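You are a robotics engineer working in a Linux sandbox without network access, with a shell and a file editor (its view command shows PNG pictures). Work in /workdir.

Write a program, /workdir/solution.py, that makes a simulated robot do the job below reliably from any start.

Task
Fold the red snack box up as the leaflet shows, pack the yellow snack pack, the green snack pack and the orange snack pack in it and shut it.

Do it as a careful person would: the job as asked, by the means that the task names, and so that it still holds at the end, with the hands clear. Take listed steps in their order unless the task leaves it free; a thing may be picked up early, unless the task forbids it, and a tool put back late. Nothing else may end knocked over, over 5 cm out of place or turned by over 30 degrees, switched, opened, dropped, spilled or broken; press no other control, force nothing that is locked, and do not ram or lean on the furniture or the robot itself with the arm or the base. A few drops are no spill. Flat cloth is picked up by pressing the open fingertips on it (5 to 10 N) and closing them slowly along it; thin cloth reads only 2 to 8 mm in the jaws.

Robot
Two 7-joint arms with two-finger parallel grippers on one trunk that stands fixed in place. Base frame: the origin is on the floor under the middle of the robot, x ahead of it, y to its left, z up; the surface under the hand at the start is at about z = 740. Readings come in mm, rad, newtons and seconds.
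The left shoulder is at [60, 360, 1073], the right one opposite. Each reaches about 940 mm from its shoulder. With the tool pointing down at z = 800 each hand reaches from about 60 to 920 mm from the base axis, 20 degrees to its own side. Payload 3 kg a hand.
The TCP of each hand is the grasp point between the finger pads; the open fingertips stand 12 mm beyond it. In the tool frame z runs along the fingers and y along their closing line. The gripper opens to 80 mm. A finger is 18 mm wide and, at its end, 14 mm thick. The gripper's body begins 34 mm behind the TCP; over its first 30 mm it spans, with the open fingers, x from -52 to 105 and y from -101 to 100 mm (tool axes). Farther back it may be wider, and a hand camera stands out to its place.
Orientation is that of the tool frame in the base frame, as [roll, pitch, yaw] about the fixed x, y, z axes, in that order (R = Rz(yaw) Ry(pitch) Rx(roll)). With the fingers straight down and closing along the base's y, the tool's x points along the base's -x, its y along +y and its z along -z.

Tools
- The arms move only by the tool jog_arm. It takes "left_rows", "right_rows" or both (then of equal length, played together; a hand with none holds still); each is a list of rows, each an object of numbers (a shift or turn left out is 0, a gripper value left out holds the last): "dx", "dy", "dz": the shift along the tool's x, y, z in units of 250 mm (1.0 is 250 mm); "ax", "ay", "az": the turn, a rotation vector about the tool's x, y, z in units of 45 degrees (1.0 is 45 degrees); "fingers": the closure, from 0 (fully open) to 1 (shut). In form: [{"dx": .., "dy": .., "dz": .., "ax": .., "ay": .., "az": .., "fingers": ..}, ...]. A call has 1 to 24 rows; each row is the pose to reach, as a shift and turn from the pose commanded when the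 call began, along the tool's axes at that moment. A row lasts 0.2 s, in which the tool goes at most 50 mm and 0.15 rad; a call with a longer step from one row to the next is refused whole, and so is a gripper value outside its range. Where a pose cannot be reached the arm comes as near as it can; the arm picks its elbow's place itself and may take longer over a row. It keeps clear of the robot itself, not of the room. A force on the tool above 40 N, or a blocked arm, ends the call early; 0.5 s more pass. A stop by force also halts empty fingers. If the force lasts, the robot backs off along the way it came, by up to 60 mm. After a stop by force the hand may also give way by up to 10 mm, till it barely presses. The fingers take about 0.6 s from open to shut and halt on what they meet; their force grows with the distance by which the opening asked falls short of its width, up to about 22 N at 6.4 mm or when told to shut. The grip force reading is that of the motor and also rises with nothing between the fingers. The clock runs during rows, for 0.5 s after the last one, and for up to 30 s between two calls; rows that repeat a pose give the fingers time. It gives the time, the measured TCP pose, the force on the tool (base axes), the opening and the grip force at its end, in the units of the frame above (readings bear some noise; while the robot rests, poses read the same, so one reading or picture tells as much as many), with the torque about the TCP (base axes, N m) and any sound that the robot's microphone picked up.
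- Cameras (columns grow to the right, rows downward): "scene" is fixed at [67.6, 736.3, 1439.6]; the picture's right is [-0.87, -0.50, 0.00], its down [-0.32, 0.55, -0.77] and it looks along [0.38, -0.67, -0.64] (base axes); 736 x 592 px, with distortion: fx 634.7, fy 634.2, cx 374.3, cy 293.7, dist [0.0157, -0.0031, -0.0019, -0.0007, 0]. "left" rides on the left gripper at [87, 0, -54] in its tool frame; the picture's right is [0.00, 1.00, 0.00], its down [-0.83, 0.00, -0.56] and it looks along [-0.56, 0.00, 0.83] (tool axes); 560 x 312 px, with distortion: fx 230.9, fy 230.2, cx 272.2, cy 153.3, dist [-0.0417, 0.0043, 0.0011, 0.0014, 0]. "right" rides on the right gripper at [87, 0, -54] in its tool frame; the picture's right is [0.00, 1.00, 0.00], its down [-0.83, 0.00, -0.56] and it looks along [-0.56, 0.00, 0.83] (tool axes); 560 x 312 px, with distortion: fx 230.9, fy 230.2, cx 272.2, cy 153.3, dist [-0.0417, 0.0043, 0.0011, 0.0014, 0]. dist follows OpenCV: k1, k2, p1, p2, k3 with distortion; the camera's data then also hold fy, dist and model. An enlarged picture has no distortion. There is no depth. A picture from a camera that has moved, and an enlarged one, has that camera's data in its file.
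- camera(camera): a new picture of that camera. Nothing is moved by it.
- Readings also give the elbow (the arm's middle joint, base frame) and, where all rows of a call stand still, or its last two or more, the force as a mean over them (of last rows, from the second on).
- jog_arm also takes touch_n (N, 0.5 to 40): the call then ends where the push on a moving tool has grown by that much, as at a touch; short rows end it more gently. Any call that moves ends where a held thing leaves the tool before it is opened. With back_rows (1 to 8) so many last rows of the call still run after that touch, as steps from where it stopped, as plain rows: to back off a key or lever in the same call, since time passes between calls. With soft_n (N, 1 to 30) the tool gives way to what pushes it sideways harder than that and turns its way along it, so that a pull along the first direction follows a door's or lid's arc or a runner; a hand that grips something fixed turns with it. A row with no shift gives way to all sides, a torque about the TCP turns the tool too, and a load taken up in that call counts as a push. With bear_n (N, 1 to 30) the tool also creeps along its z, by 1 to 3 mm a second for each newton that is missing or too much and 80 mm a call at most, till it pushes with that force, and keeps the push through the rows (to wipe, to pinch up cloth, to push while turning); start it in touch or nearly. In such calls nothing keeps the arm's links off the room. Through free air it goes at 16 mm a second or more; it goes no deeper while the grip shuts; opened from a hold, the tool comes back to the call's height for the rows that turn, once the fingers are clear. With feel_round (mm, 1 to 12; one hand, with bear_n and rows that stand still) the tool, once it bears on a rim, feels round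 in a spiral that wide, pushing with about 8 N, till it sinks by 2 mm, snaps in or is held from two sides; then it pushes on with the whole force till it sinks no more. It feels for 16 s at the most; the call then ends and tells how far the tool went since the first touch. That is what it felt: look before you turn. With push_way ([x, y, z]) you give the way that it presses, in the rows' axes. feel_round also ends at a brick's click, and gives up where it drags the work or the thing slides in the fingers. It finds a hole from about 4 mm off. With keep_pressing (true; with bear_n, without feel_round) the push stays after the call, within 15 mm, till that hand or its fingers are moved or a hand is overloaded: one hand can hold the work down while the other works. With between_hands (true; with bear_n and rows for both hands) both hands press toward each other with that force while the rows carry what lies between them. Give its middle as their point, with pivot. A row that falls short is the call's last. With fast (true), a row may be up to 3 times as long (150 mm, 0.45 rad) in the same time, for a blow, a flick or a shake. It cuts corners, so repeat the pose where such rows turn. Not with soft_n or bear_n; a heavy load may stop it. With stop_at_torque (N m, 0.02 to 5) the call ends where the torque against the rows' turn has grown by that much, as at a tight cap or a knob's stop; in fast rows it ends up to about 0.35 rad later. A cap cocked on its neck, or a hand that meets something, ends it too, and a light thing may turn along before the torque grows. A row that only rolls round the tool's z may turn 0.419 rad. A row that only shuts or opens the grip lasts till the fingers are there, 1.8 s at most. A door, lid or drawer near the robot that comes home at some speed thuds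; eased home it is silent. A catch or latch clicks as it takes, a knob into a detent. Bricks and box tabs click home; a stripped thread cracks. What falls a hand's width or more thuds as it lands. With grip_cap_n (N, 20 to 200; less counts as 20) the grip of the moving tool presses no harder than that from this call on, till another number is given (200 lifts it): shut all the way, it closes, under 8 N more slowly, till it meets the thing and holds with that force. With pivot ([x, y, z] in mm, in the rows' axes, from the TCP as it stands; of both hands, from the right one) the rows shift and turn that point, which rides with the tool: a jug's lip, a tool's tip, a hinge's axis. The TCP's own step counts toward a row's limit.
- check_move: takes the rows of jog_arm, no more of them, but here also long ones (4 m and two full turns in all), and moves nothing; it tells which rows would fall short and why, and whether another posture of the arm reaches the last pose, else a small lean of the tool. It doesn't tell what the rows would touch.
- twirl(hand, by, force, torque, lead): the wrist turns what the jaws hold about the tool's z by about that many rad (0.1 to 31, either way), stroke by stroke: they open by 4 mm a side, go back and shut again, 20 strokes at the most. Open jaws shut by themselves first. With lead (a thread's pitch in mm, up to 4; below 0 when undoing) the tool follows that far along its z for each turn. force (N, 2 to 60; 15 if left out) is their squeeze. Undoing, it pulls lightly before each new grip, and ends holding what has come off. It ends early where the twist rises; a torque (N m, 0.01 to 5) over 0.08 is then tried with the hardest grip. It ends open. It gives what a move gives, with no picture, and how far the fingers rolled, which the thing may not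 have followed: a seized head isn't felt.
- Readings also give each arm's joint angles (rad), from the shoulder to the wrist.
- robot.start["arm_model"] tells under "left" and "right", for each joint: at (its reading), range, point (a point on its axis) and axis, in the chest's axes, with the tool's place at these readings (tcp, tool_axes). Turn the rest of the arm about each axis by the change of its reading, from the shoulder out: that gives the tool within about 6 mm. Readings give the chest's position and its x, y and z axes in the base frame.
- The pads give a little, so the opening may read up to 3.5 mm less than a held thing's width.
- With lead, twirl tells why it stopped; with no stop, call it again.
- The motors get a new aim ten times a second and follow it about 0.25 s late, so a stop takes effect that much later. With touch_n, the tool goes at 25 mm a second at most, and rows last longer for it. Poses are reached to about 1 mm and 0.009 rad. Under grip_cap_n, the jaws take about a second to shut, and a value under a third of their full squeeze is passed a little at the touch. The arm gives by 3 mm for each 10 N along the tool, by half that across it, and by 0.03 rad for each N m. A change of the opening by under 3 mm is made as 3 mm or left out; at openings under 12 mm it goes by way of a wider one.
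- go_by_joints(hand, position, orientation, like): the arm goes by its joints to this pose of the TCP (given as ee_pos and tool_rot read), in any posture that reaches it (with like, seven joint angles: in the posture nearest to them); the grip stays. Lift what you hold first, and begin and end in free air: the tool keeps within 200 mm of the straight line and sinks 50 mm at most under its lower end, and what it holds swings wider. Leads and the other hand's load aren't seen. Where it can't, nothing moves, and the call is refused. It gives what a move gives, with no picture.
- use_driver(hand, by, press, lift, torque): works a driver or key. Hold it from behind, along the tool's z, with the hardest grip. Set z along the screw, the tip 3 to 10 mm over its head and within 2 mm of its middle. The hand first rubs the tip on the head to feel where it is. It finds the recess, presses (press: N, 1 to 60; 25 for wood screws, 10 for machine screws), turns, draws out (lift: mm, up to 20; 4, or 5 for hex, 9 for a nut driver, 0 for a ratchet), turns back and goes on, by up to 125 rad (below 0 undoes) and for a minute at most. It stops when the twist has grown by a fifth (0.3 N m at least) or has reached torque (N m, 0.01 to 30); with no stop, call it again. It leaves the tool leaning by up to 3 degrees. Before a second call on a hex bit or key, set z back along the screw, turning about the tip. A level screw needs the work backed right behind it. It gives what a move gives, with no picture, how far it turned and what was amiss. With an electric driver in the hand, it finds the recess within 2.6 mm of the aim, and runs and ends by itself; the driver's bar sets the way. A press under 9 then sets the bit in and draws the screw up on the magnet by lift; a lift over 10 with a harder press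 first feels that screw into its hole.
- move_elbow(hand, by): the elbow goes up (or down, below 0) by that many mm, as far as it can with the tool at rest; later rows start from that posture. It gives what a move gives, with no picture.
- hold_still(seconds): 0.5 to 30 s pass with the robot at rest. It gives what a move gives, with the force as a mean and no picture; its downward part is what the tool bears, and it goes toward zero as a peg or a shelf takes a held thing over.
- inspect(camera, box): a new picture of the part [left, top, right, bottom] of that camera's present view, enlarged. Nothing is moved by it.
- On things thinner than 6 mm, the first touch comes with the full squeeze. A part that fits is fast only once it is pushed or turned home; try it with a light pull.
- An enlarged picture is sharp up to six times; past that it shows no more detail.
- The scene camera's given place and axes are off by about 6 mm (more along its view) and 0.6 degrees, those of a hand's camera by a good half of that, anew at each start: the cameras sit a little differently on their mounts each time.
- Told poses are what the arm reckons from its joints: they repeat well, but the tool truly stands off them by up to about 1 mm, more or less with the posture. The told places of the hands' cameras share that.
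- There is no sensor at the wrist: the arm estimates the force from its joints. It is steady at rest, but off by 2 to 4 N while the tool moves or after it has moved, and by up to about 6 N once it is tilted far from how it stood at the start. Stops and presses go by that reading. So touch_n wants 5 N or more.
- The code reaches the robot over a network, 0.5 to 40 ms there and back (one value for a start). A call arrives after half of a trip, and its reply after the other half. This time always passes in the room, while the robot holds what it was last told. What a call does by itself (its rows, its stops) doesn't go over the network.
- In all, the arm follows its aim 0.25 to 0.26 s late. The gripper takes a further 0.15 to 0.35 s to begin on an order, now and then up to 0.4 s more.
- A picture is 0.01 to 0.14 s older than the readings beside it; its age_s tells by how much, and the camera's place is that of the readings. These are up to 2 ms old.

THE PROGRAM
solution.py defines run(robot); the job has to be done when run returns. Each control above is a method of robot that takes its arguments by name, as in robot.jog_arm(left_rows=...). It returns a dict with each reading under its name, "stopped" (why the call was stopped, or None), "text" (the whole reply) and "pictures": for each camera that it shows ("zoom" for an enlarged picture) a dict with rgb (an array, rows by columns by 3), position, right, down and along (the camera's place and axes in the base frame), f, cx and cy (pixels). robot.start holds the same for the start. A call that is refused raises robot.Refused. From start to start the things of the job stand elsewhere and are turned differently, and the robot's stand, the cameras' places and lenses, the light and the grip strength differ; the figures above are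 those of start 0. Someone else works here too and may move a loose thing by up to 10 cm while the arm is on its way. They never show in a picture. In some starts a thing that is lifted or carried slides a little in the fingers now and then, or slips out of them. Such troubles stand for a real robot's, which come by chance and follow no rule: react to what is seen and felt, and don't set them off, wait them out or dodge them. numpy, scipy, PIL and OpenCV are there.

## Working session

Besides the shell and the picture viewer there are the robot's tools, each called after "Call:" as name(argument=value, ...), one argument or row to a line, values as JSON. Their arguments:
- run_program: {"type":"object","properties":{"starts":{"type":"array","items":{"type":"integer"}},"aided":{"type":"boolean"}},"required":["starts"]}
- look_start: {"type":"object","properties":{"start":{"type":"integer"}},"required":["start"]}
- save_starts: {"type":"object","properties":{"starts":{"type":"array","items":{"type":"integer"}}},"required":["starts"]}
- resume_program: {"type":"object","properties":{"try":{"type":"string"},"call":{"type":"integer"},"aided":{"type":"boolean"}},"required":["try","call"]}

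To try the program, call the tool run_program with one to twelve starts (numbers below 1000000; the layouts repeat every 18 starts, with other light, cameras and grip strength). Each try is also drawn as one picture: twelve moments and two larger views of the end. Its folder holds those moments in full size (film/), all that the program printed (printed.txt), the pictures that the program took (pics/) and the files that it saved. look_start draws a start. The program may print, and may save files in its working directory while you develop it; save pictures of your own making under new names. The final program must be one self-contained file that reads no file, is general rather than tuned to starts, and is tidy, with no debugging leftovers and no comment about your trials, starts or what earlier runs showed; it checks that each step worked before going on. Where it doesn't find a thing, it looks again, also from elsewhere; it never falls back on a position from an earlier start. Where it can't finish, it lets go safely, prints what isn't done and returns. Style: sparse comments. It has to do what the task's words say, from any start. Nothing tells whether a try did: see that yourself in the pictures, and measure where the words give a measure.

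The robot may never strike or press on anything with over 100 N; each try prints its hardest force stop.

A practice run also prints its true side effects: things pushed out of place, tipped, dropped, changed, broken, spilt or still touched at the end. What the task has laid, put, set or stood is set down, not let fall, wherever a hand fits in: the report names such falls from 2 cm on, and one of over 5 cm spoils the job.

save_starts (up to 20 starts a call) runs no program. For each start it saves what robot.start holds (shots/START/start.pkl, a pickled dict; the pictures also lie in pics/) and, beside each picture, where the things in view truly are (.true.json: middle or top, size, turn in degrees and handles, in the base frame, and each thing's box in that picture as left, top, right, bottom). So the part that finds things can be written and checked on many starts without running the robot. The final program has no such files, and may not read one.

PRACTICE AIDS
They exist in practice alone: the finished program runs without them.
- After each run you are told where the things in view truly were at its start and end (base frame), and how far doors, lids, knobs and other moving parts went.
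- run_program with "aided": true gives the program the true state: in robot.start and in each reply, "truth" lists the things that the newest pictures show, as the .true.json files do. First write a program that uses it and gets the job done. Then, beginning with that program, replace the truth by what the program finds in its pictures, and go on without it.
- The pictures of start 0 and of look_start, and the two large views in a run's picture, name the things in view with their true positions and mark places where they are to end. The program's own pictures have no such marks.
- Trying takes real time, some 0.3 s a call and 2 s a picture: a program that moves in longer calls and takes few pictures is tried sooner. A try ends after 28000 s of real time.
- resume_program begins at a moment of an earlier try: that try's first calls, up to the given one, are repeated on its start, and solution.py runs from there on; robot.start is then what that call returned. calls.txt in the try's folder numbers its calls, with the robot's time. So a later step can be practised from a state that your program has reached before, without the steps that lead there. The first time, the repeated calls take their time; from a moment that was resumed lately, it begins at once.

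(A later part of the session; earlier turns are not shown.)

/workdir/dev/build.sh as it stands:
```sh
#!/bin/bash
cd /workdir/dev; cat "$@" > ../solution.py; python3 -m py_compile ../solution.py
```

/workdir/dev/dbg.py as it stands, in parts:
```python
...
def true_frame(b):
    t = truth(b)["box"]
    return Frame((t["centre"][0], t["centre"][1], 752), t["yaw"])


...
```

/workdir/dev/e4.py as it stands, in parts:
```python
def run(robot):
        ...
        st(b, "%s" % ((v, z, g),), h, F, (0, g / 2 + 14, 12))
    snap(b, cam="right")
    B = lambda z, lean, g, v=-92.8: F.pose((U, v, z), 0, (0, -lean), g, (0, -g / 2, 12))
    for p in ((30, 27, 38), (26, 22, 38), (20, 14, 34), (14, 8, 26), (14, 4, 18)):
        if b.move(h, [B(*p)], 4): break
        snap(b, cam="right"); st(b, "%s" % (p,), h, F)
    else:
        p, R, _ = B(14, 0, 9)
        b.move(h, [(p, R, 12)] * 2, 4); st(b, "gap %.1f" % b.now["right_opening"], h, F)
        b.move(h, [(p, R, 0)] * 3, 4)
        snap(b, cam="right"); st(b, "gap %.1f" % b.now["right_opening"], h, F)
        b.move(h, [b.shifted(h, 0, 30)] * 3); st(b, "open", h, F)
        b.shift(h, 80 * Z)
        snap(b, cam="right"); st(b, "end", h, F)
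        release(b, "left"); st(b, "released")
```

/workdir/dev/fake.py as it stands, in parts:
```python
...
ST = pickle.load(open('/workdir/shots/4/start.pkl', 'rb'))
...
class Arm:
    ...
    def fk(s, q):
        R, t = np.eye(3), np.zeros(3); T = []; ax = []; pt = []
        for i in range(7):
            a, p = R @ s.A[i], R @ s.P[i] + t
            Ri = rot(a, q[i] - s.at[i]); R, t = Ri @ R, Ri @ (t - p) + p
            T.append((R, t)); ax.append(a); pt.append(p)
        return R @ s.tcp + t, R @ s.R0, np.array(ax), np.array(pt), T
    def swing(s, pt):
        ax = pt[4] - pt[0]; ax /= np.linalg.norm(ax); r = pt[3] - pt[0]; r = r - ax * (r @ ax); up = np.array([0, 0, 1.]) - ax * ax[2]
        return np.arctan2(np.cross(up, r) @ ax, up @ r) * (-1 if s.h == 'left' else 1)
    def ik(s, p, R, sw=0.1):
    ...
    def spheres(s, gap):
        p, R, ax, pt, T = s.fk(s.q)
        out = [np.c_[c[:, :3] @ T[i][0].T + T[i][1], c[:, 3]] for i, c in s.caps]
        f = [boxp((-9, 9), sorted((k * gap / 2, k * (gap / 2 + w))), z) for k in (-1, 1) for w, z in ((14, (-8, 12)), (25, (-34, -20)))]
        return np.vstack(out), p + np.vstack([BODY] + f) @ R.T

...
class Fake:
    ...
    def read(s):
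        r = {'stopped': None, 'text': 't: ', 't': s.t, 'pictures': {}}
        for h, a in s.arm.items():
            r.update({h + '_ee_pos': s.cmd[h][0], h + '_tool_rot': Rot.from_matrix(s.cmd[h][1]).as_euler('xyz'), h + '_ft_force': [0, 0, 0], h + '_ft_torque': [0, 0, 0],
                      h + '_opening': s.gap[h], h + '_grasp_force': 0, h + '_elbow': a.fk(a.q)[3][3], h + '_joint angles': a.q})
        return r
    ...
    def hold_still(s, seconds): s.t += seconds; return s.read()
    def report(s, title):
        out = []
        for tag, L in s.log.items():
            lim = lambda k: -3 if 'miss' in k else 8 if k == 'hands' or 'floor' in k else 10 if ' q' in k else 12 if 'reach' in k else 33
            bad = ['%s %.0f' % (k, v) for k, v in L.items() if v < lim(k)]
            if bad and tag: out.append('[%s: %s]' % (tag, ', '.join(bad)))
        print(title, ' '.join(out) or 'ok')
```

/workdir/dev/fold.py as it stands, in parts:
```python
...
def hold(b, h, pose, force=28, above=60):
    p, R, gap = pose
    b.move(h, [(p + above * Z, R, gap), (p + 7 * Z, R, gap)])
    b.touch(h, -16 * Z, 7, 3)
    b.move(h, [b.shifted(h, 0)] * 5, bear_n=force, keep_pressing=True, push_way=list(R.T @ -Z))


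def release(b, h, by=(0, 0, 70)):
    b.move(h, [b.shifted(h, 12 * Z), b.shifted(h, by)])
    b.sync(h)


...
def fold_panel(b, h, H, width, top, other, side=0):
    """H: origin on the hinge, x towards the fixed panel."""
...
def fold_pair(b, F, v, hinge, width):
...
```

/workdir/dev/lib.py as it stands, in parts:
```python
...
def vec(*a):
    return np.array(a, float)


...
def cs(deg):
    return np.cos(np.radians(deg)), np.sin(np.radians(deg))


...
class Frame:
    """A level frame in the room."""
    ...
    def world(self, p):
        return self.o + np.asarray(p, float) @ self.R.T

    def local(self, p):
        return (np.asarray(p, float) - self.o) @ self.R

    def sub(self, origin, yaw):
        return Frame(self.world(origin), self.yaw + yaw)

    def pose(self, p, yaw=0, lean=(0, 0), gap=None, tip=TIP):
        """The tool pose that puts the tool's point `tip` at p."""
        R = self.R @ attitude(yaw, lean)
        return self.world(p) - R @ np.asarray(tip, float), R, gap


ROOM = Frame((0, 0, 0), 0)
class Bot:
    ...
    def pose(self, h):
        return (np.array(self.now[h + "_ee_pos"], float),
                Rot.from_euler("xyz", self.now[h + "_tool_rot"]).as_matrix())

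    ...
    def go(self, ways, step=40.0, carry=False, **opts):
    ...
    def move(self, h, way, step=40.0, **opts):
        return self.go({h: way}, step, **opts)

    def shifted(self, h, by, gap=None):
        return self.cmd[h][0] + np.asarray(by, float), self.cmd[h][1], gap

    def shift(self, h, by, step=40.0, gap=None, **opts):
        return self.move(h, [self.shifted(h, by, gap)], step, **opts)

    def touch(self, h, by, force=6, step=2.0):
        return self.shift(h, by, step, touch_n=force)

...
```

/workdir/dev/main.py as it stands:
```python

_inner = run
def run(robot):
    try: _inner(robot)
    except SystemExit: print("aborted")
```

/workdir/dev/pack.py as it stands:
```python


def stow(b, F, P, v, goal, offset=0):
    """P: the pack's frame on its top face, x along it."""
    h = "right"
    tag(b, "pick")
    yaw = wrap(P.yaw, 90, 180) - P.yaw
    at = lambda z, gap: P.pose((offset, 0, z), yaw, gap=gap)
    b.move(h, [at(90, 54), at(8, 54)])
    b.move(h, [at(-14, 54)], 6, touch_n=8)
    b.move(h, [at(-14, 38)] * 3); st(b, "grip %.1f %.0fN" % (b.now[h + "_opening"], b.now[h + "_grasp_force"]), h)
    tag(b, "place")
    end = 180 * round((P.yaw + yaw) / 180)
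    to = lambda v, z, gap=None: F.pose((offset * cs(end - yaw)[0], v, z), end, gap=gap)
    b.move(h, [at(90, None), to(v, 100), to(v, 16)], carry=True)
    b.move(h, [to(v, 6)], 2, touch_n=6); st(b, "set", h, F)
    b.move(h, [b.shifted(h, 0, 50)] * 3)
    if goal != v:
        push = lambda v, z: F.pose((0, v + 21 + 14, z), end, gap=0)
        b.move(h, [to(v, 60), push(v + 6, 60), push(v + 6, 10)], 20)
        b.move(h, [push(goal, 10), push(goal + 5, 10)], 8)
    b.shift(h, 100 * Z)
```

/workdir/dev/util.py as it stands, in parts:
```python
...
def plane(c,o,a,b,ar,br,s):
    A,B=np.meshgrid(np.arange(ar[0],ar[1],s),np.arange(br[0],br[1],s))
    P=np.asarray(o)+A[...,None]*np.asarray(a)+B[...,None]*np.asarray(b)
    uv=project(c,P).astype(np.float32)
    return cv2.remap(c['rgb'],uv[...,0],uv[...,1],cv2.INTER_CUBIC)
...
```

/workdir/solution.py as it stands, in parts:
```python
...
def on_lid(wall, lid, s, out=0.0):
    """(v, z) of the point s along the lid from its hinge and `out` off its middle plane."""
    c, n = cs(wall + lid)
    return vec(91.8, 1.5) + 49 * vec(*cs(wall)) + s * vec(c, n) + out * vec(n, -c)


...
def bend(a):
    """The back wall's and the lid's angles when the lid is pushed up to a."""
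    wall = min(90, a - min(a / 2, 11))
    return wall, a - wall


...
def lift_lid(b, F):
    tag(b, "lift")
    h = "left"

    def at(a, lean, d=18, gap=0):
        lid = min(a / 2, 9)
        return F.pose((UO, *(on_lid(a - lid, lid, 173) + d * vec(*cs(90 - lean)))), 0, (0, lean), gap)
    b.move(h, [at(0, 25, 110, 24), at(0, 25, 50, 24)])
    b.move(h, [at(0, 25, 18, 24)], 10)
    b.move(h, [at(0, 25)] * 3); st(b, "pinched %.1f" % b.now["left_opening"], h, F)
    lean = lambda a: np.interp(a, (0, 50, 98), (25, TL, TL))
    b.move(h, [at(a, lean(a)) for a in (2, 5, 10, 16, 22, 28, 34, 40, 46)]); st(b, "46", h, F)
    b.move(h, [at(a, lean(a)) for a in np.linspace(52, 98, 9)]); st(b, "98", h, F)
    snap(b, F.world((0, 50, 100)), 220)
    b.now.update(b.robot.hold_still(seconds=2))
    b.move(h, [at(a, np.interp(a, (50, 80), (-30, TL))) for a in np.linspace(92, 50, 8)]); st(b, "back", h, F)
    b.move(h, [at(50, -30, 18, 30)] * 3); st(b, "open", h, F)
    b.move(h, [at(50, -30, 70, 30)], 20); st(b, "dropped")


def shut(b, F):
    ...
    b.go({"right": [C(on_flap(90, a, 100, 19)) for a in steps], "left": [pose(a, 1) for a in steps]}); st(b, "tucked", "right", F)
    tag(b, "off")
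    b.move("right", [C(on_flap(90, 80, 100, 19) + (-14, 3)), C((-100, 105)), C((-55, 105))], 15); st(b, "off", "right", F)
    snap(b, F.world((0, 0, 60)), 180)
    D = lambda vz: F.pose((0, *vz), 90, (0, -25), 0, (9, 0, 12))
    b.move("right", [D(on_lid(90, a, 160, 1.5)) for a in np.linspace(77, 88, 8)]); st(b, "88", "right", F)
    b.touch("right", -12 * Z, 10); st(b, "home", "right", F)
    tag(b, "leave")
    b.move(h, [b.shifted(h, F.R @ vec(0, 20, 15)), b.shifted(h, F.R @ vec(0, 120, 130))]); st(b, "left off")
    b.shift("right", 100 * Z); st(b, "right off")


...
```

View /tmp/m.png

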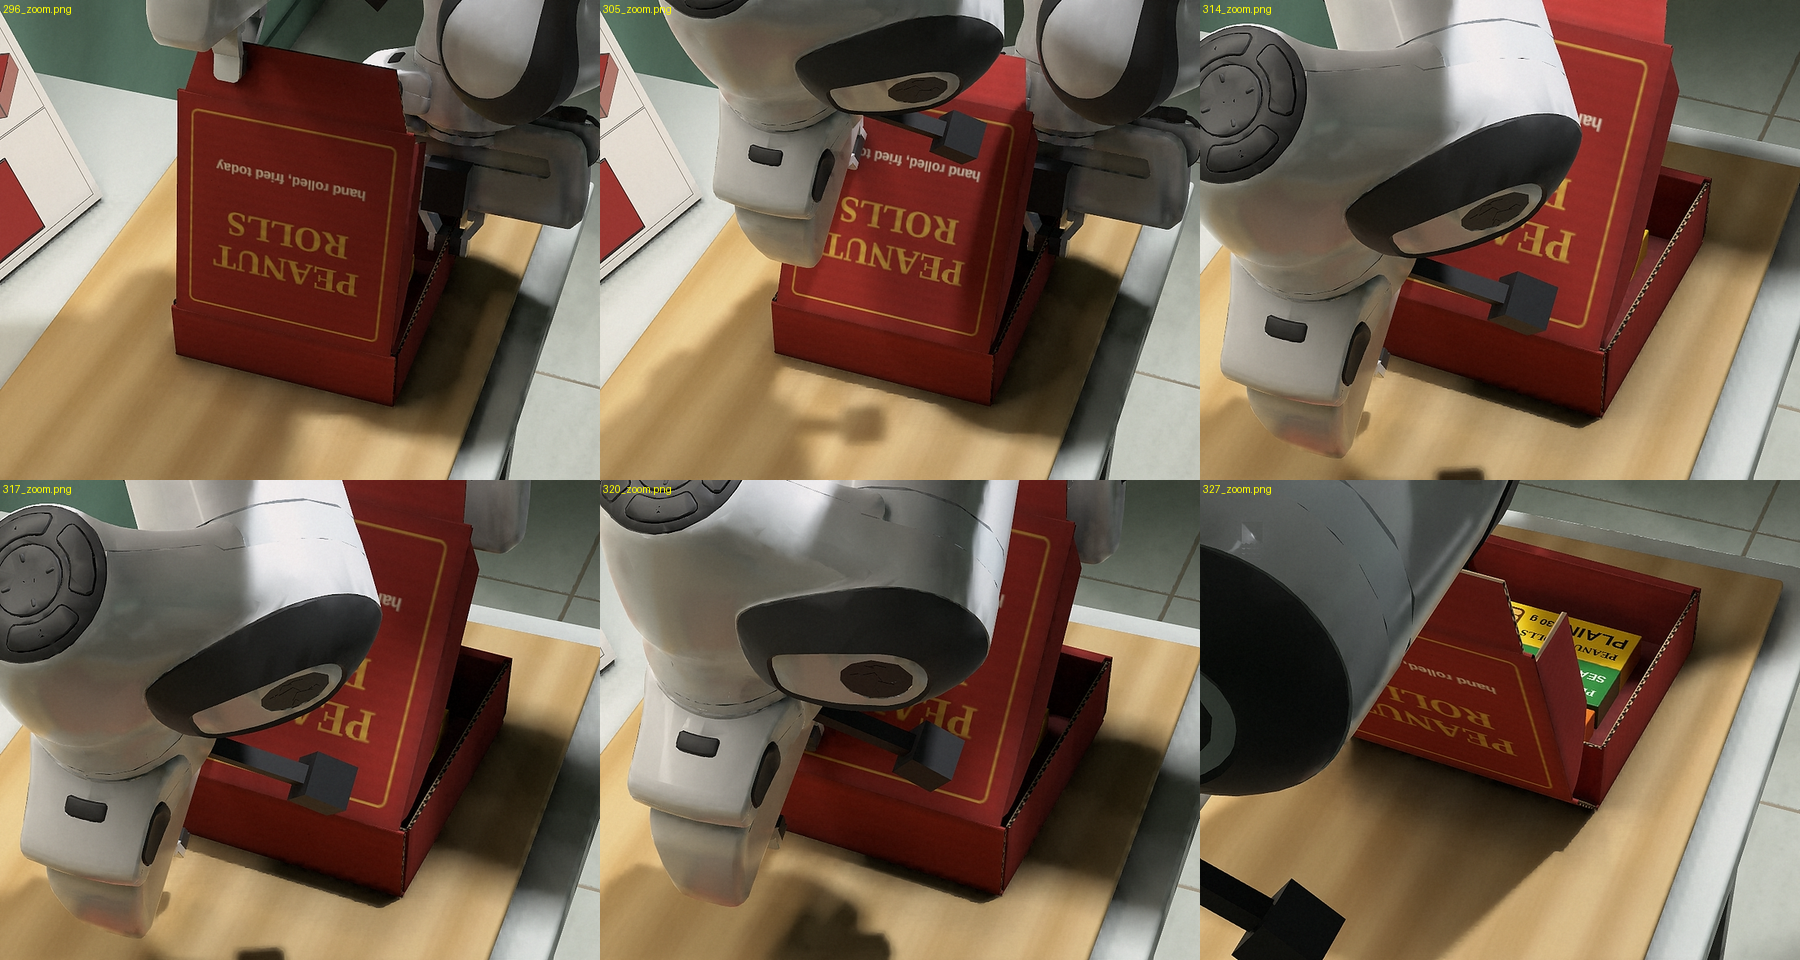

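```bash
cd /workdir && cat runs/039_start4/printed.txt | head -50; sed -n 165,226p runs/039_start4/calls.txt | cut -c1-110 | awk 'NR%1==0' | head -70
```

```text
in z0=-4.3 hold[-3.9  2.  23.6] t=345 [-37.8   9.1  -4.7] F[-7.2 -0.2  0.3] box 426,-80,754 y0 t0 nS=90 fS=90 nBE=89 fBE=89 IW=86
up hold[ 1.4  2.2 21.6] t=348 [-23.5   8.3  22.3] F[-8.8 -3.5  0.4] box 429,-81,754 y0 t0 nS=90 fS=90 nBE=89 fBE=89 IW=86 nW=42
out t=350 box 429,-81,754 y0 t0 nS=90 fS=90 nBE=89 fBE=89 IW=86 nW=17
   elbow t=352 right swing -26 at [  26. -110. 1280.]
53 hold[ 1.9  1.7 21.2] t=352 [-20.1   8.4  23.4] F[-6.5 -1.  -3.4] box 429,-81,754 y0 t0 nS=90 fS=90 nBE=89 fBE=89 IW=86 nW=46
top T[0.16, -0.11, -0.01] t=359 [31.1  9.5 13.1] F[ 0.2 -1.3 10.3] box 429,-81,753 y0 t0 nS=90 fS=90 nBE=89 fBE=89 IW=86 nW=160
held t=363 [31.   9.5 13. ] F[ 0. -1. 10.] box 429,-81,753 y0 t0 nS=90 fS=90 nBE=89 fBE=89 IW=86 nW=160
rest t=366 box 429,-81,754 y0 t0 nS=90 fS=90 nBE=89 fBE=89 IW=86 nW=92
in z0=0.4 hold[-8.9 -3.3 22. ] t=380 [-41.1   8.5   3.1] F[16.4  4.1 -0.5] box 427,-80,754 y0 t0 nS=90 fS=90 nBE=89 fBE=89 IW=86 nW=92 fW=5
up hold[-8.6 -3.1 21.4] t=382 [-24.3   8.7  31.8] F[9.7 1.7 4. ] box 427,-80,754 y0 t0 nS=90 fS=90 nBE=89 fBE=89 IW=86 nW=92 fW=54
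out t=384 box 427,-80,754 y0 t0 nS=90 fS=90 nBE=89 fBE=89 nW=92 fW=24
53 hold[-8.5 -2.9 22.3] t=387 [-19.4   9.8  23.5] F[ 3.4  0.1 -4.8] box 427,-79,754 y0 t0 nS=90 fS=90 nBE=89 fBE=89 IW=86 nW=92 fW=57
   elbow t=392 left swing 24 at [ 311.  351. 1282.]
top T[-0.14, -0.22, 0.03] t=394 [27.  10.  13.1] F[ 0.2  3.  12.7] box 427,-79,753 y0 t0 nS=90 fS=90 nBE=89 fBE=89 IW=86 nW=92 fW=163
held t=397 [27.  10.  12.9] F[ 0.4  2.5 12.1] box 427,-79,753 y0 t0 nS=90 fS=90 nBE=89 fBE=89 IW=86 nW=92 fW=164
rest t=400 box 427,-79,754 y0 t0 nS=90 fS=90 nBE=89 fBE=89 IW=86 nW=92 fW=94
   elbow t=410 left swing -1 at [ 136.  353. 1391.]
in z0=0.5 hold[-5.8 -5.1 21.8] t=419 [-39.6  10.1   0.9] F[-0.3 12.9  2.2] box 428,-80,753 y0 t0 nS=90 fS=90 nBE=89 fBE=89 IW=86 nW=92 fW=94
up hold[-5.2 -5.7 21.4] t=422 [-23.   10.2  31. ] F[-1.4 13.3  7.2] box 428,-80,753 y0 t0 nS=90 fS=90 nBE=89 fBE=89 IW=86 nW=92 fW=94 FL=50
out t=423 box 428,-80,753 y0 t0 nS=90 fS=90 nBE=89 fBE=89 IW=86 nW=92 fW=94 FL=21
53 hold[-5.1 -6.1 22.4] t=426 [-19.6   9.6  23.8] F[ 2.3  3.1 -5.4] box 428,-80,753 y0 t0 nS=90 fS=90 nBE=89 fBE=89 IW=86 nW=92 fW=94 FL=56
top T[0.14, 0.03, -0.09] t=430 [13.3  9.5 28.8] F[0.2 2.  2.2] box 428,-80,753 y0 t0 nS=90 fS=90 nBE=89 fBE=89 IW=86 nW=92 fW=94 FL=117
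rest t=434 box 428,-80,753 y0 t0 nS=90 fS=90 nBE=89 fBE=89 IW=86 nW=92 fW=94 FL=58
end t=438 box 428,-80,753 y0 t0 nS=90 fS=90 nBE=89 fBE=89 FW=89 WT=93 IW=86 fW=94 FL=58
165 309.2 s jog_arm
166 311.6 s jog_arm
167 312.9 s jog_arm
168 314.2 s jog_arm
169 314.2 s camera
170 319.5 s jog_arm
171 320.4 s jog_arm
172 321.6 s jog_arm
173 323.1 s jog_arm
174 326.0 s jog_arm
175 327.5 s jog_arm
176 328.3 s jog_arm
177 329.3 s jog_arm
178 329.3 s camera
179 334.6 s jog_arm
180 335.5 s jog_arm
181 337.6 s jog_arm
182 339.0 s jog_arm
183 340.6 s jog_arm
184 341.9 s jog_arm
185 343.4 s jog_arm
186 345.1 s jog_arm
187 347.9 s jog_arm
188 349.6 s jog_arm
189 352.3 s jog_arm
190 357.7 s jog_arm
191 359.2 s jog_arm
192 362.7 s hold_still
193 365.8 s jog_arm
194 367.0 s jog_arm
195 370.7 s jog_arm
196 372.0 s jog_arm
197 373.4 s jog_arm
198 374.9 s jog_arm
199 376.4 s jog_arm
200 377.9 s jog_arm
201 379.6 s jog_arm
202 382.4 s jog_arm
203 384.1 s jog_arm
204 386.6 s jog_arm
205 391.9 s jog_arm
206 393.5 s jog_arm
207 397.0 s hold_still
208 400.3 s jog_arm
209 401.4 s jog_arm
210 403.9 s jog_arm
211 410.0 s jog_arm
212 411.5 s jog_arm
213 412.9 s jog_arm
214 414.5 s jog_arm
215 415.8 s jog_arm
216 417.2 s jog_arm
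217 418.9 s jog_arm
218 421.6 s jog_arm
219 423.3 s jog_arm
220 425.9 s jog_arm
221 430.4 s jog_arm
222 433.5 s jog_arm
223 434.9 s jog_arm
224 438.0 s jog_arm
225 438.0 s inspect
```

```bash
cd /workdir/dev && cp lid.py lid_old.py
cat > lid.py <<'E'


def crease_flap(b, F):
    tag(b, "go flap")
    b.go({"left": [F.pose((120, 400, 120), -180, (12, 0), 0)], "right": [F.pose((-20, 120, 130), 0, (0, -10), gap=50)]})
    b.go({"left": [F.pose((20, 420, 120), 0, (12, 0), 0)], "right": [F.pose((0, 120, 130), 90, (0, -10), gap=50)]})
    hold(b, "right", F.pose((0, 172, 3), 90, (0, -10), gap=50, tip=(9, 0, 12)), 22, above=90)
    tag(b, "flap")
    fold_panel(b, "left", F.sub((1, 313.8, 0), -90), 39.2, 168, "right", 12)
    release(b, "right", (0, 0, 110))


def pinch_front(b, F):
    b.move("right", [F.pose((0, -88, 110), 0, gap=22), F.pose((0, -88, 60), 0, gap=22)])
    b.move("right", [F.pose((0, -88, 26), 0, gap=22)], 15)
    b.move("right", [b.shifted("right", 0, 0)] * 3)


def carry_box(b, G):
    b.move("right", [G.pose((0, -88, 26.3), 0)], 15)


def free_front(b):
    b.move("right", [b.shifted("right", 0, 20)] * 3)
    b.shift("right", 40 * Z)


def on_lid(wall, lid, s, out=0.0):
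    """(v, z) of the point s along the lid from its hinge and `out` off its middle plane."""
    c, n = cs(wall + lid)
    return vec(91.8, 1.5) + 49 * vec(*cs(wall)) + s * vec(c, n) + out * vec(n, -c)


def bend(a):
    """The back wall's and the lid's angles when the lid is pushed up to a."""
    wall = min(90, a - min(a / 2, 9))
    return wall, a - wall


UR, UL, RELAY = -30, 10, 58


def lid_finger(F, a, s=None, off=0.0):
    s = np.interp(a, (60, 90, 150, 170), (135, 150, 150, 125)) if s is None else s
    lean = np.interp(a, (58, 100, 140, 170, 180), (60, 42, 35, 28, 15))
    edge = 9 if lean < 180 - a else -9
    return F.pose((UL, *on_lid(*bend(a), s, 1.5 + off)), -90, (0, lean), 0, (-edge, 0, 12))


def raise_lid(b, F):
    tag(b, "lift")

    def at(a, d=16, gap=0):
        flap = a + np.interp(a, (0, RELAY), (98, 84))
        return F.pose((UR, *(on_lid(*bend(a), 173) + d * vec(*cs(flap)))), 0, (0, 90 - flap), gap)
    b.go({"right": [at(0, 110, 24)], "left": [F.pose((UL, 440, 150), -90, (0, 30), 0)]})
    b.move("right", [at(0, 50, 24)])
    b.move("right", [at(0, 16, 24)], 10)
    b.move("right", [at(0)] * 3); st(b, "pinched %.1f" % b.now["right_opening"], "right", F)
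    b.move("right", [at(a) for a in (1, 3, 6, *np.linspace(10, RELAY, 12))]); st(b, "lifted", "right", F)
    tag(b, "relay")
    b.move("left", [lid_finger(F, RELAY, off=70), lid_finger(F, RELAY, off=15)])
    b.move("left", [lid_finger(F, RELAY, off=1)], 5); st(b, "under", "left", F)
    snap(b, F.world((0, 100, 100)), 250)
    b.move("right", [at(RELAY, 16, 22)] * 3)
    b.move("right", [at(RELAY, 80, 22)], 25); st(b, "let go")


def shut(b, F):
    tag(b, "stop")
    S = lambda v, z, lean: F.pose((0, v, z), 90, (0, -lean), 50, (-9, 0, 12))
    b.move("right", [S(-60, 170, 25), S(-105, 100, 20), S(-105, 28, 20)])
    b.move("right", [S(-93.5, 28, 20)], 5); st(b, "stop", "right", F)
    tag(b, "push")
    b.move("left", [lid_finger(F, a) for a in np.linspace(62, 100, 12)]); st(b, "100", "left", F)
    b.move("left", [lid_finger(F, a) for a in np.linspace(104, 145, 12)]); st(b, "145", "left", F)
    snap(b, F.world((0, 0, 60)), 200)
    tag(b, "guide")
    b.move("right", [S(-100, 34, 20), S(-100, 58, 40), S(-79, 58, 42)], 10); st(b, "guide", "right", F)
    b.move("left", [lid_finger(F, a) for a in np.linspace(148, 164, 8)]); st(b, "164", "left", F)
    b.move("left", [lid_finger(F, a) for a in np.linspace(165, 171, 7)]); st(b, "171", "left", F)
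    snap(b, F.world((0, 0, 60)), 180)
    tag(b, "home")
    b.move("right", [S(-100, 60, 42), S(-190, 120, 20)], 20)
    b.move("left", [lid_finger(F, a) for a in np.linspace(172, 179, 7)]); st(b, "179", "left", F)
    b.touch("left", -12 * Z, 10); st(b, "home", "left", F)
    snap(b, F.world((0, 0, 60)), 180)
    tag(b, "leave")
    b.shift("left", 6 * Z, 2); st(b, "6 up")
    b.shift("left", 12 * Z, 2); st(b, "18 up")
    b.shift("left", 100 * Z); st(b, "left off")
E
cat > k1.py <<'E'
import sys; from fake import *
for f in ('lib.py','fold.py','lid.py','pack.py'): exec(open(f).read())
def st(*a): pass
def snap(*a,**k): pass
def tag(b,n): b.robot.tag=n
for bx,by in ((495,70),(432,208),(445,220),(539,168),(636,160)):
    r=Fake(); b=Bot(r); G=Frame((bx-70,max(by-265,-80),752),0)
    b.go({"left":[ROOM.pose((470,420,1000),0)],"right":[G.pose((0,-88,120),0)]})
    fold_pair(b,G,205,82,39); crease_flap(b,G)
    raise_lid(b,G); shut(b,G)
    r.report('%d %d'%(bx,by))
E
time python3 k1.py
```

```text
495 70 [relay: hands 7] [push: arms 32, Rarm-Lhand 3] [guide: Rarm-Lhand 12]
432 208 [near: R q7 9] [flap: L q4 10] [lift: L q4 10] [relay: hands 7, L q4 9] [stop: R q4 9] [push: arms 30, Rarm-Lhand 3] [guide: Rarm-Lhand 11] [home: R q4 3] [leave: R q4 3]
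445 220 [relay: hands 7] [push: arms 31, Rarm-Lhand 3] [guide: Rarm-Lhand 11] [home: R q4 6] [leave: R q4 6]
539 168 [relay: hands 7] [push: Rarm-Lhand 4] [guide: Rarm-Lhand 13]
636 160 [relay: hands 7] [push: Rarm-Lhand 14] [guide: Rarm-Lhand 22]
real	0m7.164s
user	0m6.619s
sys	0m0.209s
```

```bash
cd /workdir/dev && cat > k5.py <<'E'
import sys; from fake import *
for f in ('lib.py','fold.py','lid.py','pack.py'): exec(open(f).read())
def detail(r,G):
    S=[r.arm[h].spheres(r.gap[h]) for h in r.arm]
    out=[]
    for (Sa,_),(_,Hb),n in ((S[0],S[1],'Larm'),(S[1],S[0],'Rarm')):
        d,i=cKDTree(Hb).query(Sa[:,:3]); k=(d-Sa[:,3]).argmin()
        out.append('%s %.0f at %s r%d vs %s'%(n,d[k]-Sa[k,3],G.local(Sa[k,:3]).round(),Sa[k,3],G.local(Hb[i[k]]).round()))
    d,i=cKDTree(S[0][1]).query(S[1][1]); k=d.argmin()
    out.append('hands %.0f R%s L%s'%(d[k],G.local(S[1][1][k]).round(),G.local(S[0][1][i[k]]).round()))
    return ' | '.join(out)
def st(b,t,*a): print(t, detail(b.robot,G))
def snap(*a,**k): pass
def tag(b,n): b.robot.tag=n
bx,by=495,70
r=Fake(); b=Bot(r); G=Frame((bx-70,max(by-265,-80),752),0)
b.go({"left":[G.pose((0,420,150),-90)],"right":[G.pose((0,172,120),90)]})
raise_lid(b,G); shut(b,G)
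E
python3 k5.py
```

```text
pinched 0.0 Larm 138 at [ 10. 516. 282.] r46 vs [ -2. 396. 142.] | Rarm 88 at [-30. 286. 196.] r46 vs [-15. 418. 216.] | hands 38 R[ -2. 396. 142.] L[ -4. 432. 155.]
lifted Larm 227 at [-54. 497. 370.] r50 vs [-58. 229. 303.] | Rarm 297 at [-30.  83. 289.] r46 vs [-15. 418. 216.] | hands 207 R[-21. 212. 206.] L[-15. 418. 216.]
under Larm 76 at [-34. 354. 320.] r50 vs [-36. 229. 303.] | Rarm 108 at [-30.  83. 289.] r46 vs [-15. 216. 212.] | hands 9 R[-21. 212. 206.] L[-15. 216. 212.]
let go Larm 126 at [ 10. 334. 220.] r46 vs [-21. 168. 254.] | Rarm 171 at [-30.  33. 328.] r46 vs [-15. 216. 212.] | hands 64 R[-21. 168. 254.] L[-15. 216. 212.]
stop Larm 378 at [ 10. 334. 220.] r46 vs [  5. -69.  86.] | Rarm 237 at [ -8. -67. 271.] r52 vs [ -5. 216. 212.] | hands 274 R[ -5. -69.  86.] L[ -4. 198. 152.]
100 Larm 264 at [ 10. 176. 305.] r46 vs [  5. -91. 148.] | Rarm 81 at [ -8. -67. 271.] r52 vs [ -5.  66. 262.] | hands 166 R[ -5. -88. 138.] L[ -4.  67. 199.]
145 Larm 143 at [ 10.  62. 259.] r46 vs [  5. -91. 148.] | Rarm 9 at [ -8. -67. 271.] r52 vs [ -5. -16. 236.] | hands 54 R[ -5. -80. 117.] L[ -4. -30. 138.]
guide Larm 150 at [ 10.  62. 259.] r46 vs [ 15. -85. 129.] | Rarm 88 at [  31. -148.  291.] r52 vs [ 35. -34. 209.] | hands 50 R[ -5. -78. 121.] L[ -4. -30. 138.]
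164 Larm 105 at [ 10.  32. 225.] r46 vs [ 15. -78. 121.] | Rarm 76 at [  -0. -187.  165.] r46 vs [ -5. -66. 158.] | hands 34 R[-15. -93. 137.] L[-15. -66. 158.]
171 Larm 94 at [ 10.  29. 211.] r46 vs [ 15. -78. 121.] | Rarm 79 at [  -0. -187.  165.] r46 vs [ -5. -65. 140.] | hands 23 R[-15. -85. 129.] L[-15. -65. 140.]
179 Larm 122 at [ 10.   1. 203.] r46 vs [  15. -165.  178.] | Rarm 161 at [  -0. -250.  260.] r46 vs [ -5. -60. 179.] | hands 101 R[  25. -165.  178.] L[ 25. -70. 147.]
home Larm 121 at [ 10.   1. 197.] r46 vs [  15. -165.  178.] | Rarm 163 at [  -0. -250.  260.] r46 vs [  5. -60. 173.] | hands 102 R[ -15. -165.  178.] L[-15. -66. 152.]
6 up Larm 122 at [ 10.   1. 203.] r46 vs [  15. -165.  178.] | Rarm 161 at [  -0. -250.  260.] r46 vs [  5. -60. 179.] | hands 101 R[ -15. -165.  178.] L[-15. -70. 147.]
18 up Larm 124 at [ 10.   1. 215.] r46 vs [  15. -165.  178.] | Rarm 151 at [ -40. -169.  361.] r52 vs [-15. -60. 191.] | hands 97 R[ -15. -165.  178.] L[-15. -73. 149.]
left off Larm 157 at [ 10.   1. 315.] r46 vs [   5. -188.  240.] | Rarm 80 at [ -40. -169.  361.] r52 vs [-15. -60. 291.] | hands 98 R[  25. -173.  199.] L[ 25. -79. 227.]
```

```bash
cd /workdir/dev && python3 - <<'E'
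s=open('lid.py').read()
s=s.replace("UR, UL, RELAY = -30, 10, 58","UR, UL, RELAY = -48, 0, 58")
s=s.replace('''b.move("right", [S(-60, 170, 25), S(-105, 100, 20), S(-105, 28, 20)])
    b.move("right", [S(-93.5, 28, 20)], 5)''','''b.move("right", [S(-60, 170, 28), S(-105, 100, 28), S(-105, 32, 28)])
    b.move("right", [S(-93.5, 32, 28)], 5)''')
s=s.replace("np.linspace(104, 145, 12)]); st(b, \"145\"","np.linspace(104, 140, 10)]); st(b, \"140\"")
s=s.replace("S(-100, 34, 20), S(-100, 58, 40)","S(-100, 36, 28), S(-100, 58, 40)").replace("np.linspace(148, 164, 8)","np.linspace(143, 164, 9)")
s=s.replace("S(-190, 120, 20)","S(-170, 110, 35)").replace("F.pose((UL, 440, 150), -90, (0, 30), 0)","F.pose((UL + 30, 440, 120), -90, (0, 45), 0)")
open('lid.py','w').write(s)
E
python3 k1.py
cat > e11.py <<'E'

def run(robot):
    b = Bot(robot)
    G = Frame((427.5, -79.6, 752), 0)
    crease_flap(b, G)
    st(b, "creased"); G = true_frame(b); print(G.o, G.yaw)
    raise_lid(b, G); shut(b, G)
    b.go({"right": [G.pose((40, -230, 200), 90)], "left": [G.pose((60, 500, 250), -90)]})
    b.now.update(robot.hold_still(seconds=5))
    snap(b, G.world((0, 0, 0)), 200); st(b, "end")
E
./build.sh lib.py dbg.py fold.py lid.py pack.py e11.py main.py
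```

```text
495 70 ok
432 208 [near: R q7 9] [flap: L q4 10] [relay: L q4 10] [stop: L q4 10, R q4 10] [push: L q4 10] [home: R q4 7] [leave: R q4 7]
445 220 [home: R q4 10] [leave: R q4 10]
539 168 ok
636 160 ok
```

Call:
resume_program(
  try="039_start4",
  call=209,
  aided=true,
)

```text
start 4: the program ran to its end; ended at 452 s after 23 calls; force stops 0; side effects: order flap is still touched; picture: runs/045_start4/film.png
truly, at the start (base frame, mm): red snack box middle [495.0, 63.0, 753.0], turned 0.0 degrees; yellow snack pack middle [547.0, -252.0, 762.0], turned 86.0 degrees; red snack box inside top [495.0, 65.0, 755.0], turned 0.0 degrees; green snack pack middle [651.0, -264.0, 762.0], turned 78.0 degrees; orange snack pack middle [365.0, -304.0, 762.0], turned 155.0 degrees; red snack box left side middle [384.0, 63.0, 753.0], turned to 0.0 degrees (shut 90.0, open 0.0); order box board middle [495.0, 70.0, 746.0], turned -90.0 degrees; red snack box left back ear middle [384.0, 179.0, 753.0], turned to 0.0 degrees (shut 90.0, open 0.0); red snack box left front ear middle [384.0, -54.0, 753.0], turned to -0.0 degrees (shut 90.0, open 0.0); red snack box inner wall middle [495.0, -108.0, 753.0], turned to 0.0 degrees (shut 90.0, open 0.0); red snack box back wall middle [495.0, 180.0, 753.0], turned to -0.0 degrees (shut 90.0, open 0.0); red snack box front wall middle [495.0, -53.0, 753.0], turned to -0.0 degrees (shut 90.0, open 0.0); red snack box wall top middle [495.0, -81.0, 753.0], turned to -0.0 degrees (shut 90.0, open 0.0); red snack box right side middle [606.0, 64.0, 753.0], turned to 0.0 degrees (shut 90.0, open 0.0); red snack box left lid wing middle [394.0, 294.0, 753.0], turned to 0.0 degrees (shut 90.0,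 open 0.0); red snack box right back ear middle [606.0, 179.0, 753.0], turned to 0.0 degrees (shut 90.0, open 0.0)
truly, at the end (base frame, mm): red snack box middle [429.0, -135.0, 784.0], turned 0.0 degrees; yellow snack pack middle [429.0, -179.0, 781.0], turned 0.0 degrees; green snack pack middle [429.0, -139.0, 795.0], turned 0.0 degrees; orange snack pack middle [430.0, -96.0, 810.0], turned 179.0 degrees; red snack box lid flap middle [429.0, 120.0, 949.0], turned to 106.8 degrees (shut 90.0, open 0.0); red snack box left lid wing middle [348.0, 57.0, 905.0], turned to 91.8 degrees (shut 90.0, open 0.0); red snack box lid middle [429.0, 65.0, 887.0], turned to 7.4 degrees (shut 90.0, open 0.0); red snack box right lid wing middle [510.0, 57.0, 905.0], turned to 93.9 degrees (shut 90.0, open 0.0); order box board middle [495.0, 70.0, 746.0], turned -90.0 degrees; red snack box back wall middle [429.0, -27.0, 826.0], turned to 8.1 degrees (shut 90.0, open 0.0); red snack box left back ear middle [370.0, -60.0, 837.0], turned to 88.9 degrees (shut 90.0, open 0.0); red snack box right back ear middle [488.0, -60.0, 837.0], turned to 88.8 degrees (shut 90.0, open 0.0); red snack box left side middle [343.0, -144.0, 807.0], turned to 89.9 degrees (shut 90.0, open 0.0); red snack box right side middle [516.0, -144.0, 807.0], turned to 89.9 degrees (shut 90.0, open 0.0); red snack box inner wall middle [429.0, -223.0, 779.0], turned to 86.0 degrees (shut 90.0, open 0.0); red snack box wall top middle [429.0, -235.0, 800.0], turned to 93.1 degrees (shut 90.0, open 0.0)
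truly, parts that move: red snack box left side turns from 90 (shut) to 0 (open) degrees: 0 at the start, 0 to 89.9 on the way, 89.9 at the end; red snack box left back ear turns from 90 (shut) to 0 (open) degrees: 0 at the start, 0 to 89 on the way, 88.9 at the end; red snack box left front ear turns from 90 (shut) to 0 (open) degrees: -0 at the start, -0 to 89.6 on the way, 89.6 at the end; red snack box inner wall turns from 90 (shut) to 0 (open) degrees: 0 at the start, 0 to 86 on the way, 86 at the end; red snack box back wall turns from 90 (shut) to 0 (open) degrees: -0 at the start, -0.1 to 8.3 on the way, 8.1 at the end; red snack box front wall turns from 90 (shut) to 0 (open) degrees: -0 at the start, -0 to 89.4 on the way, 89.4 at the end; red snack box wall top turns from 90 (shut) to 0 (open) degrees: -0 at the start, -0 to 93.1 on the way, 93.1 at the end; red snack box right side turns from 90 (shut) to 0 (open) degrees: 0 at the start, 0 to 89.9 on the way, 89.9 at the end
   elbow t=403 right swing -21 at [  80. -190. 1351.]
in z0=0.5 hold[-5.  -4.1 20.9] t=418 [-39.    9.7   0.4] F[-0.3 14.8 -0.2] box 428,-80,753 y0 t0 nS=90 fS=90 nBE=89 fBE=89 IW=86 nW=92 fW=94
up hold[-4.4 -5.7 21.4] t=420 [-22.7  10.   31.3] F[-2.7 12.3  7.7] box 428,-80,753 y0 t0 FL=52
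out t=422 box 428,-80,753 y0 t0 FL=22
53 hold[-4.4 -5.5 21.5] t=425 [-19.4   9.6  23.5] F[ 0.   1.1 -3.7] box 428,-80,753 y0 t0 FL=55
   elbow t=430 left swing 29 at [ 260.  479. 1302.]
top T[0.15, -0.25, 0.11] t=432 [26.3 10.5 13.4] F[-5.8 11.5 21.6] box 428,-80,753 y0 t0 FL=172
held t=435 [26.3 10.8 13.4] F[-4.9 10.7 21.5] box 428,-80,753 y0 t0 
rest t=438 box 428,-80,753 y0 t0 FL=100
creased t=440 box 428,-80,753 y0 t0 WT=93
[428. -80. 752.] 0.0
pinched 3.0 t=446 [-47.1 311.7  18.3] F[-0.5  1.3  0.4] box 428,-80,753 y0 t0 FL=98
lifted t=450 [-47.6 203.2 195.1] F[-1.9 -2.5 -0.6] box 429,-135,784 y0 t19 BW=8 LID=8 FL=106
   elbow t=452 left swing 61 at [ 165.  641. 1201.]
   ! t=451.8 the left upper arm leant on something, up to 55 N stopped in row 7 (left hand): the arm was blocked; the commanded pose is now the measured one
ABORT t=452 box 429,-135,784 y0 t20 
aborted
```

View /workdir/runs/045_start4/film.png

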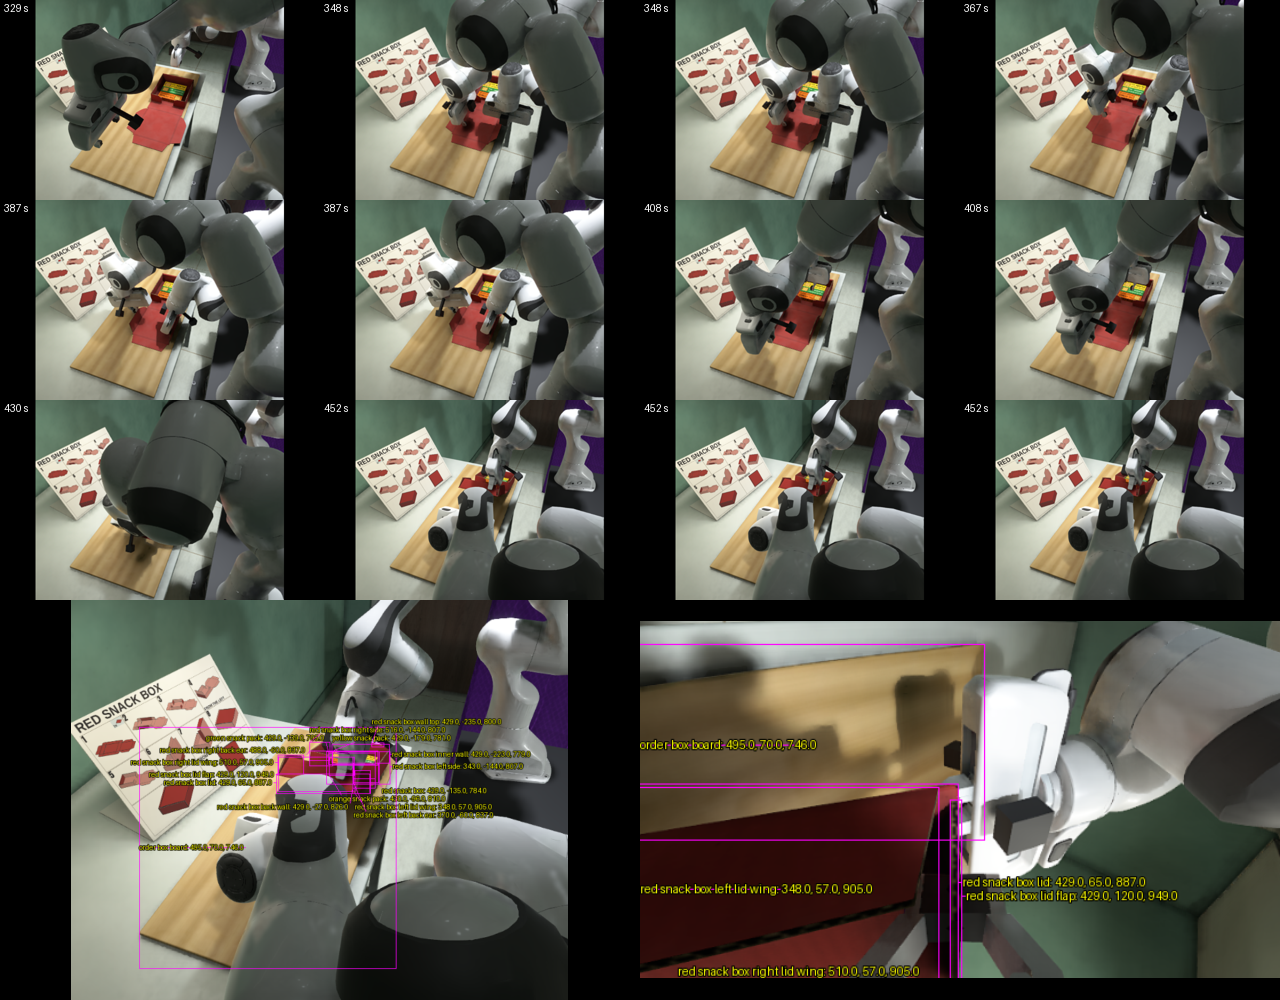

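```bash
cd /workdir/dev && tail -12 ../runs/045_start4/calls.txt
python3 - <<'E'
from fake import *
exec(open('lib.py').read())
np.set_printoptions(precision=2)
print(np.array(ST['arm_model']['left']['range']).T)
G=Frame((428,-80,752),0)
for name,P in (('045',G.pose((0,260,130),-90,(0,60))),('flaptop',G.pose((10,288,13),-90,(12,20))),('044',G.pose((82,380,120),0,(0,65))),('X',G.pose((0,300,50),0,(0,60),80,(0,40,12))),('X40',G.pose((45,300,50),0,(0,60),80,(0,40,12))),('X-180',G.pose((45,300,50),-179,(0,60),80,(0,-40,12)))):
    for sw in (0,-0.4,-0.8):
        a=Arm('left')
        for k in range(4): a.ik(P[0],P[1],sw)
        pt=a.fk(a.q)[3]
        print(name,sw,a.q,'swing %.0f'%np.degrees(a.swing(pt)),pt[3].round(),'err %.0f'%a.err)
E
```

```text
221 430.1 s jog_arm
222 431.6 s jog_arm
223 435.1 s hold_still
224 438.2 s jog_arm
225 439.6 s jog_arm
226 442.5 s jog_arm
227 443.4 s jog_arm
228 444.8 s jog_arm
229 446.3 s jog_arm
230 450.0 s jog_arm
231 451.8 s jog_arm
232 451.8 s camera
[[-2.86 -1.73 -2.86  0.1  -2.86 -0.58 -3.65]
 [ 2.86  1.73  2.86  3.04  2.86  3.12  2.08]]
045 0 [ 0.09  0.07  0.    2.67  1.43  1.06 -2.68] swing -0 [ 165.  350. 1382.] err 0
045 -0.4 [ 0.49  0.08 -0.4   2.67  1.45  1.09 -2.69] swing -2 [ 164.  341. 1382.] err 0
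045 -0.8 [ 0.89  0.11 -0.8   2.67  1.47  1.13 -2.69] swing -4 [ 163.  326. 1381.] err 0
flaptop 0 [ 0.32  0.34 -0.    2.53  0.86  0.54 -2.06] swing -0 [ 234.  303. 1343.] err 0
flaptop -0.4 [ 0.73  0.38 -0.4   2.51  1.03  0.65 -2.17] swing -8 [ 220.  259. 1339.] err 0
flaptop -0.8 [ 1.15  0.5  -0.8   2.48  1.21  0.82 -2.26] swing -21 [ 197.  199. 1322.] err 0
044 0 [-0.25  0.33  0.    2.35  1.16  1.29 -1.11] swing -0 [ 236.  405. 1345.] err 0
044 -0.4 [ 0.14  0.36 -0.4   2.34  1.24  1.4  -1.15] swing -8 [ 246.  366. 1342.] err 0
044 -0.8 [ 0.53  0.47 -0.8   2.33  1.35  1.56 -1.19] swing -19 [ 259.  313. 1328.] err 0
X 0 [ 0.03  0.23 -0.    2.63  1.44  1.06 -1.24] swing -0 [ 211.  355. 1363.] err 1
X -0.4 [ 0.44  0.24 -0.4   2.63  1.49  1.15 -1.25] swing -5 [ 210.  325. 1361.] err 0
X -0.8 [ 0.85  0.32 -0.8   2.62  1.55  1.27 -1.25] swing -13 [ 207.  283. 1354.] err 0
X40 0 [ 0.03  0.3   0.    2.5   1.41  1.07 -1.18] swing -0 [ 232.  355. 1350.] err 0
X40 -0.4 [ 0.43  0.33 -0.4   2.49  1.47  1.18 -1.19] swing -7 [ 231.  317. 1348.] err 0
X40 -0.8 [ 0.83  0.43 -0.8   2.49  1.56  1.34 -1.2 ] swing -18 [ 228.  265. 1336.] err 0
X-180 0 [-0.23  0.77  0.    2.14 -1.92 -0.58 -1.3 ] swing 0 [ 332.  423. 1242.] err 174
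X-180 -0.4 [ 0.11  0.76 -0.4   2.17 -1.8  -0.58 -1.35] swing -16 [ 334.  363. 1251.] err 255
X-180 -0.8 [ 0.42  0.8  -0.79  2.21 -1.73 -0.58 -1.35] swing -32 [ 328.  306. 1252.] err 341
```

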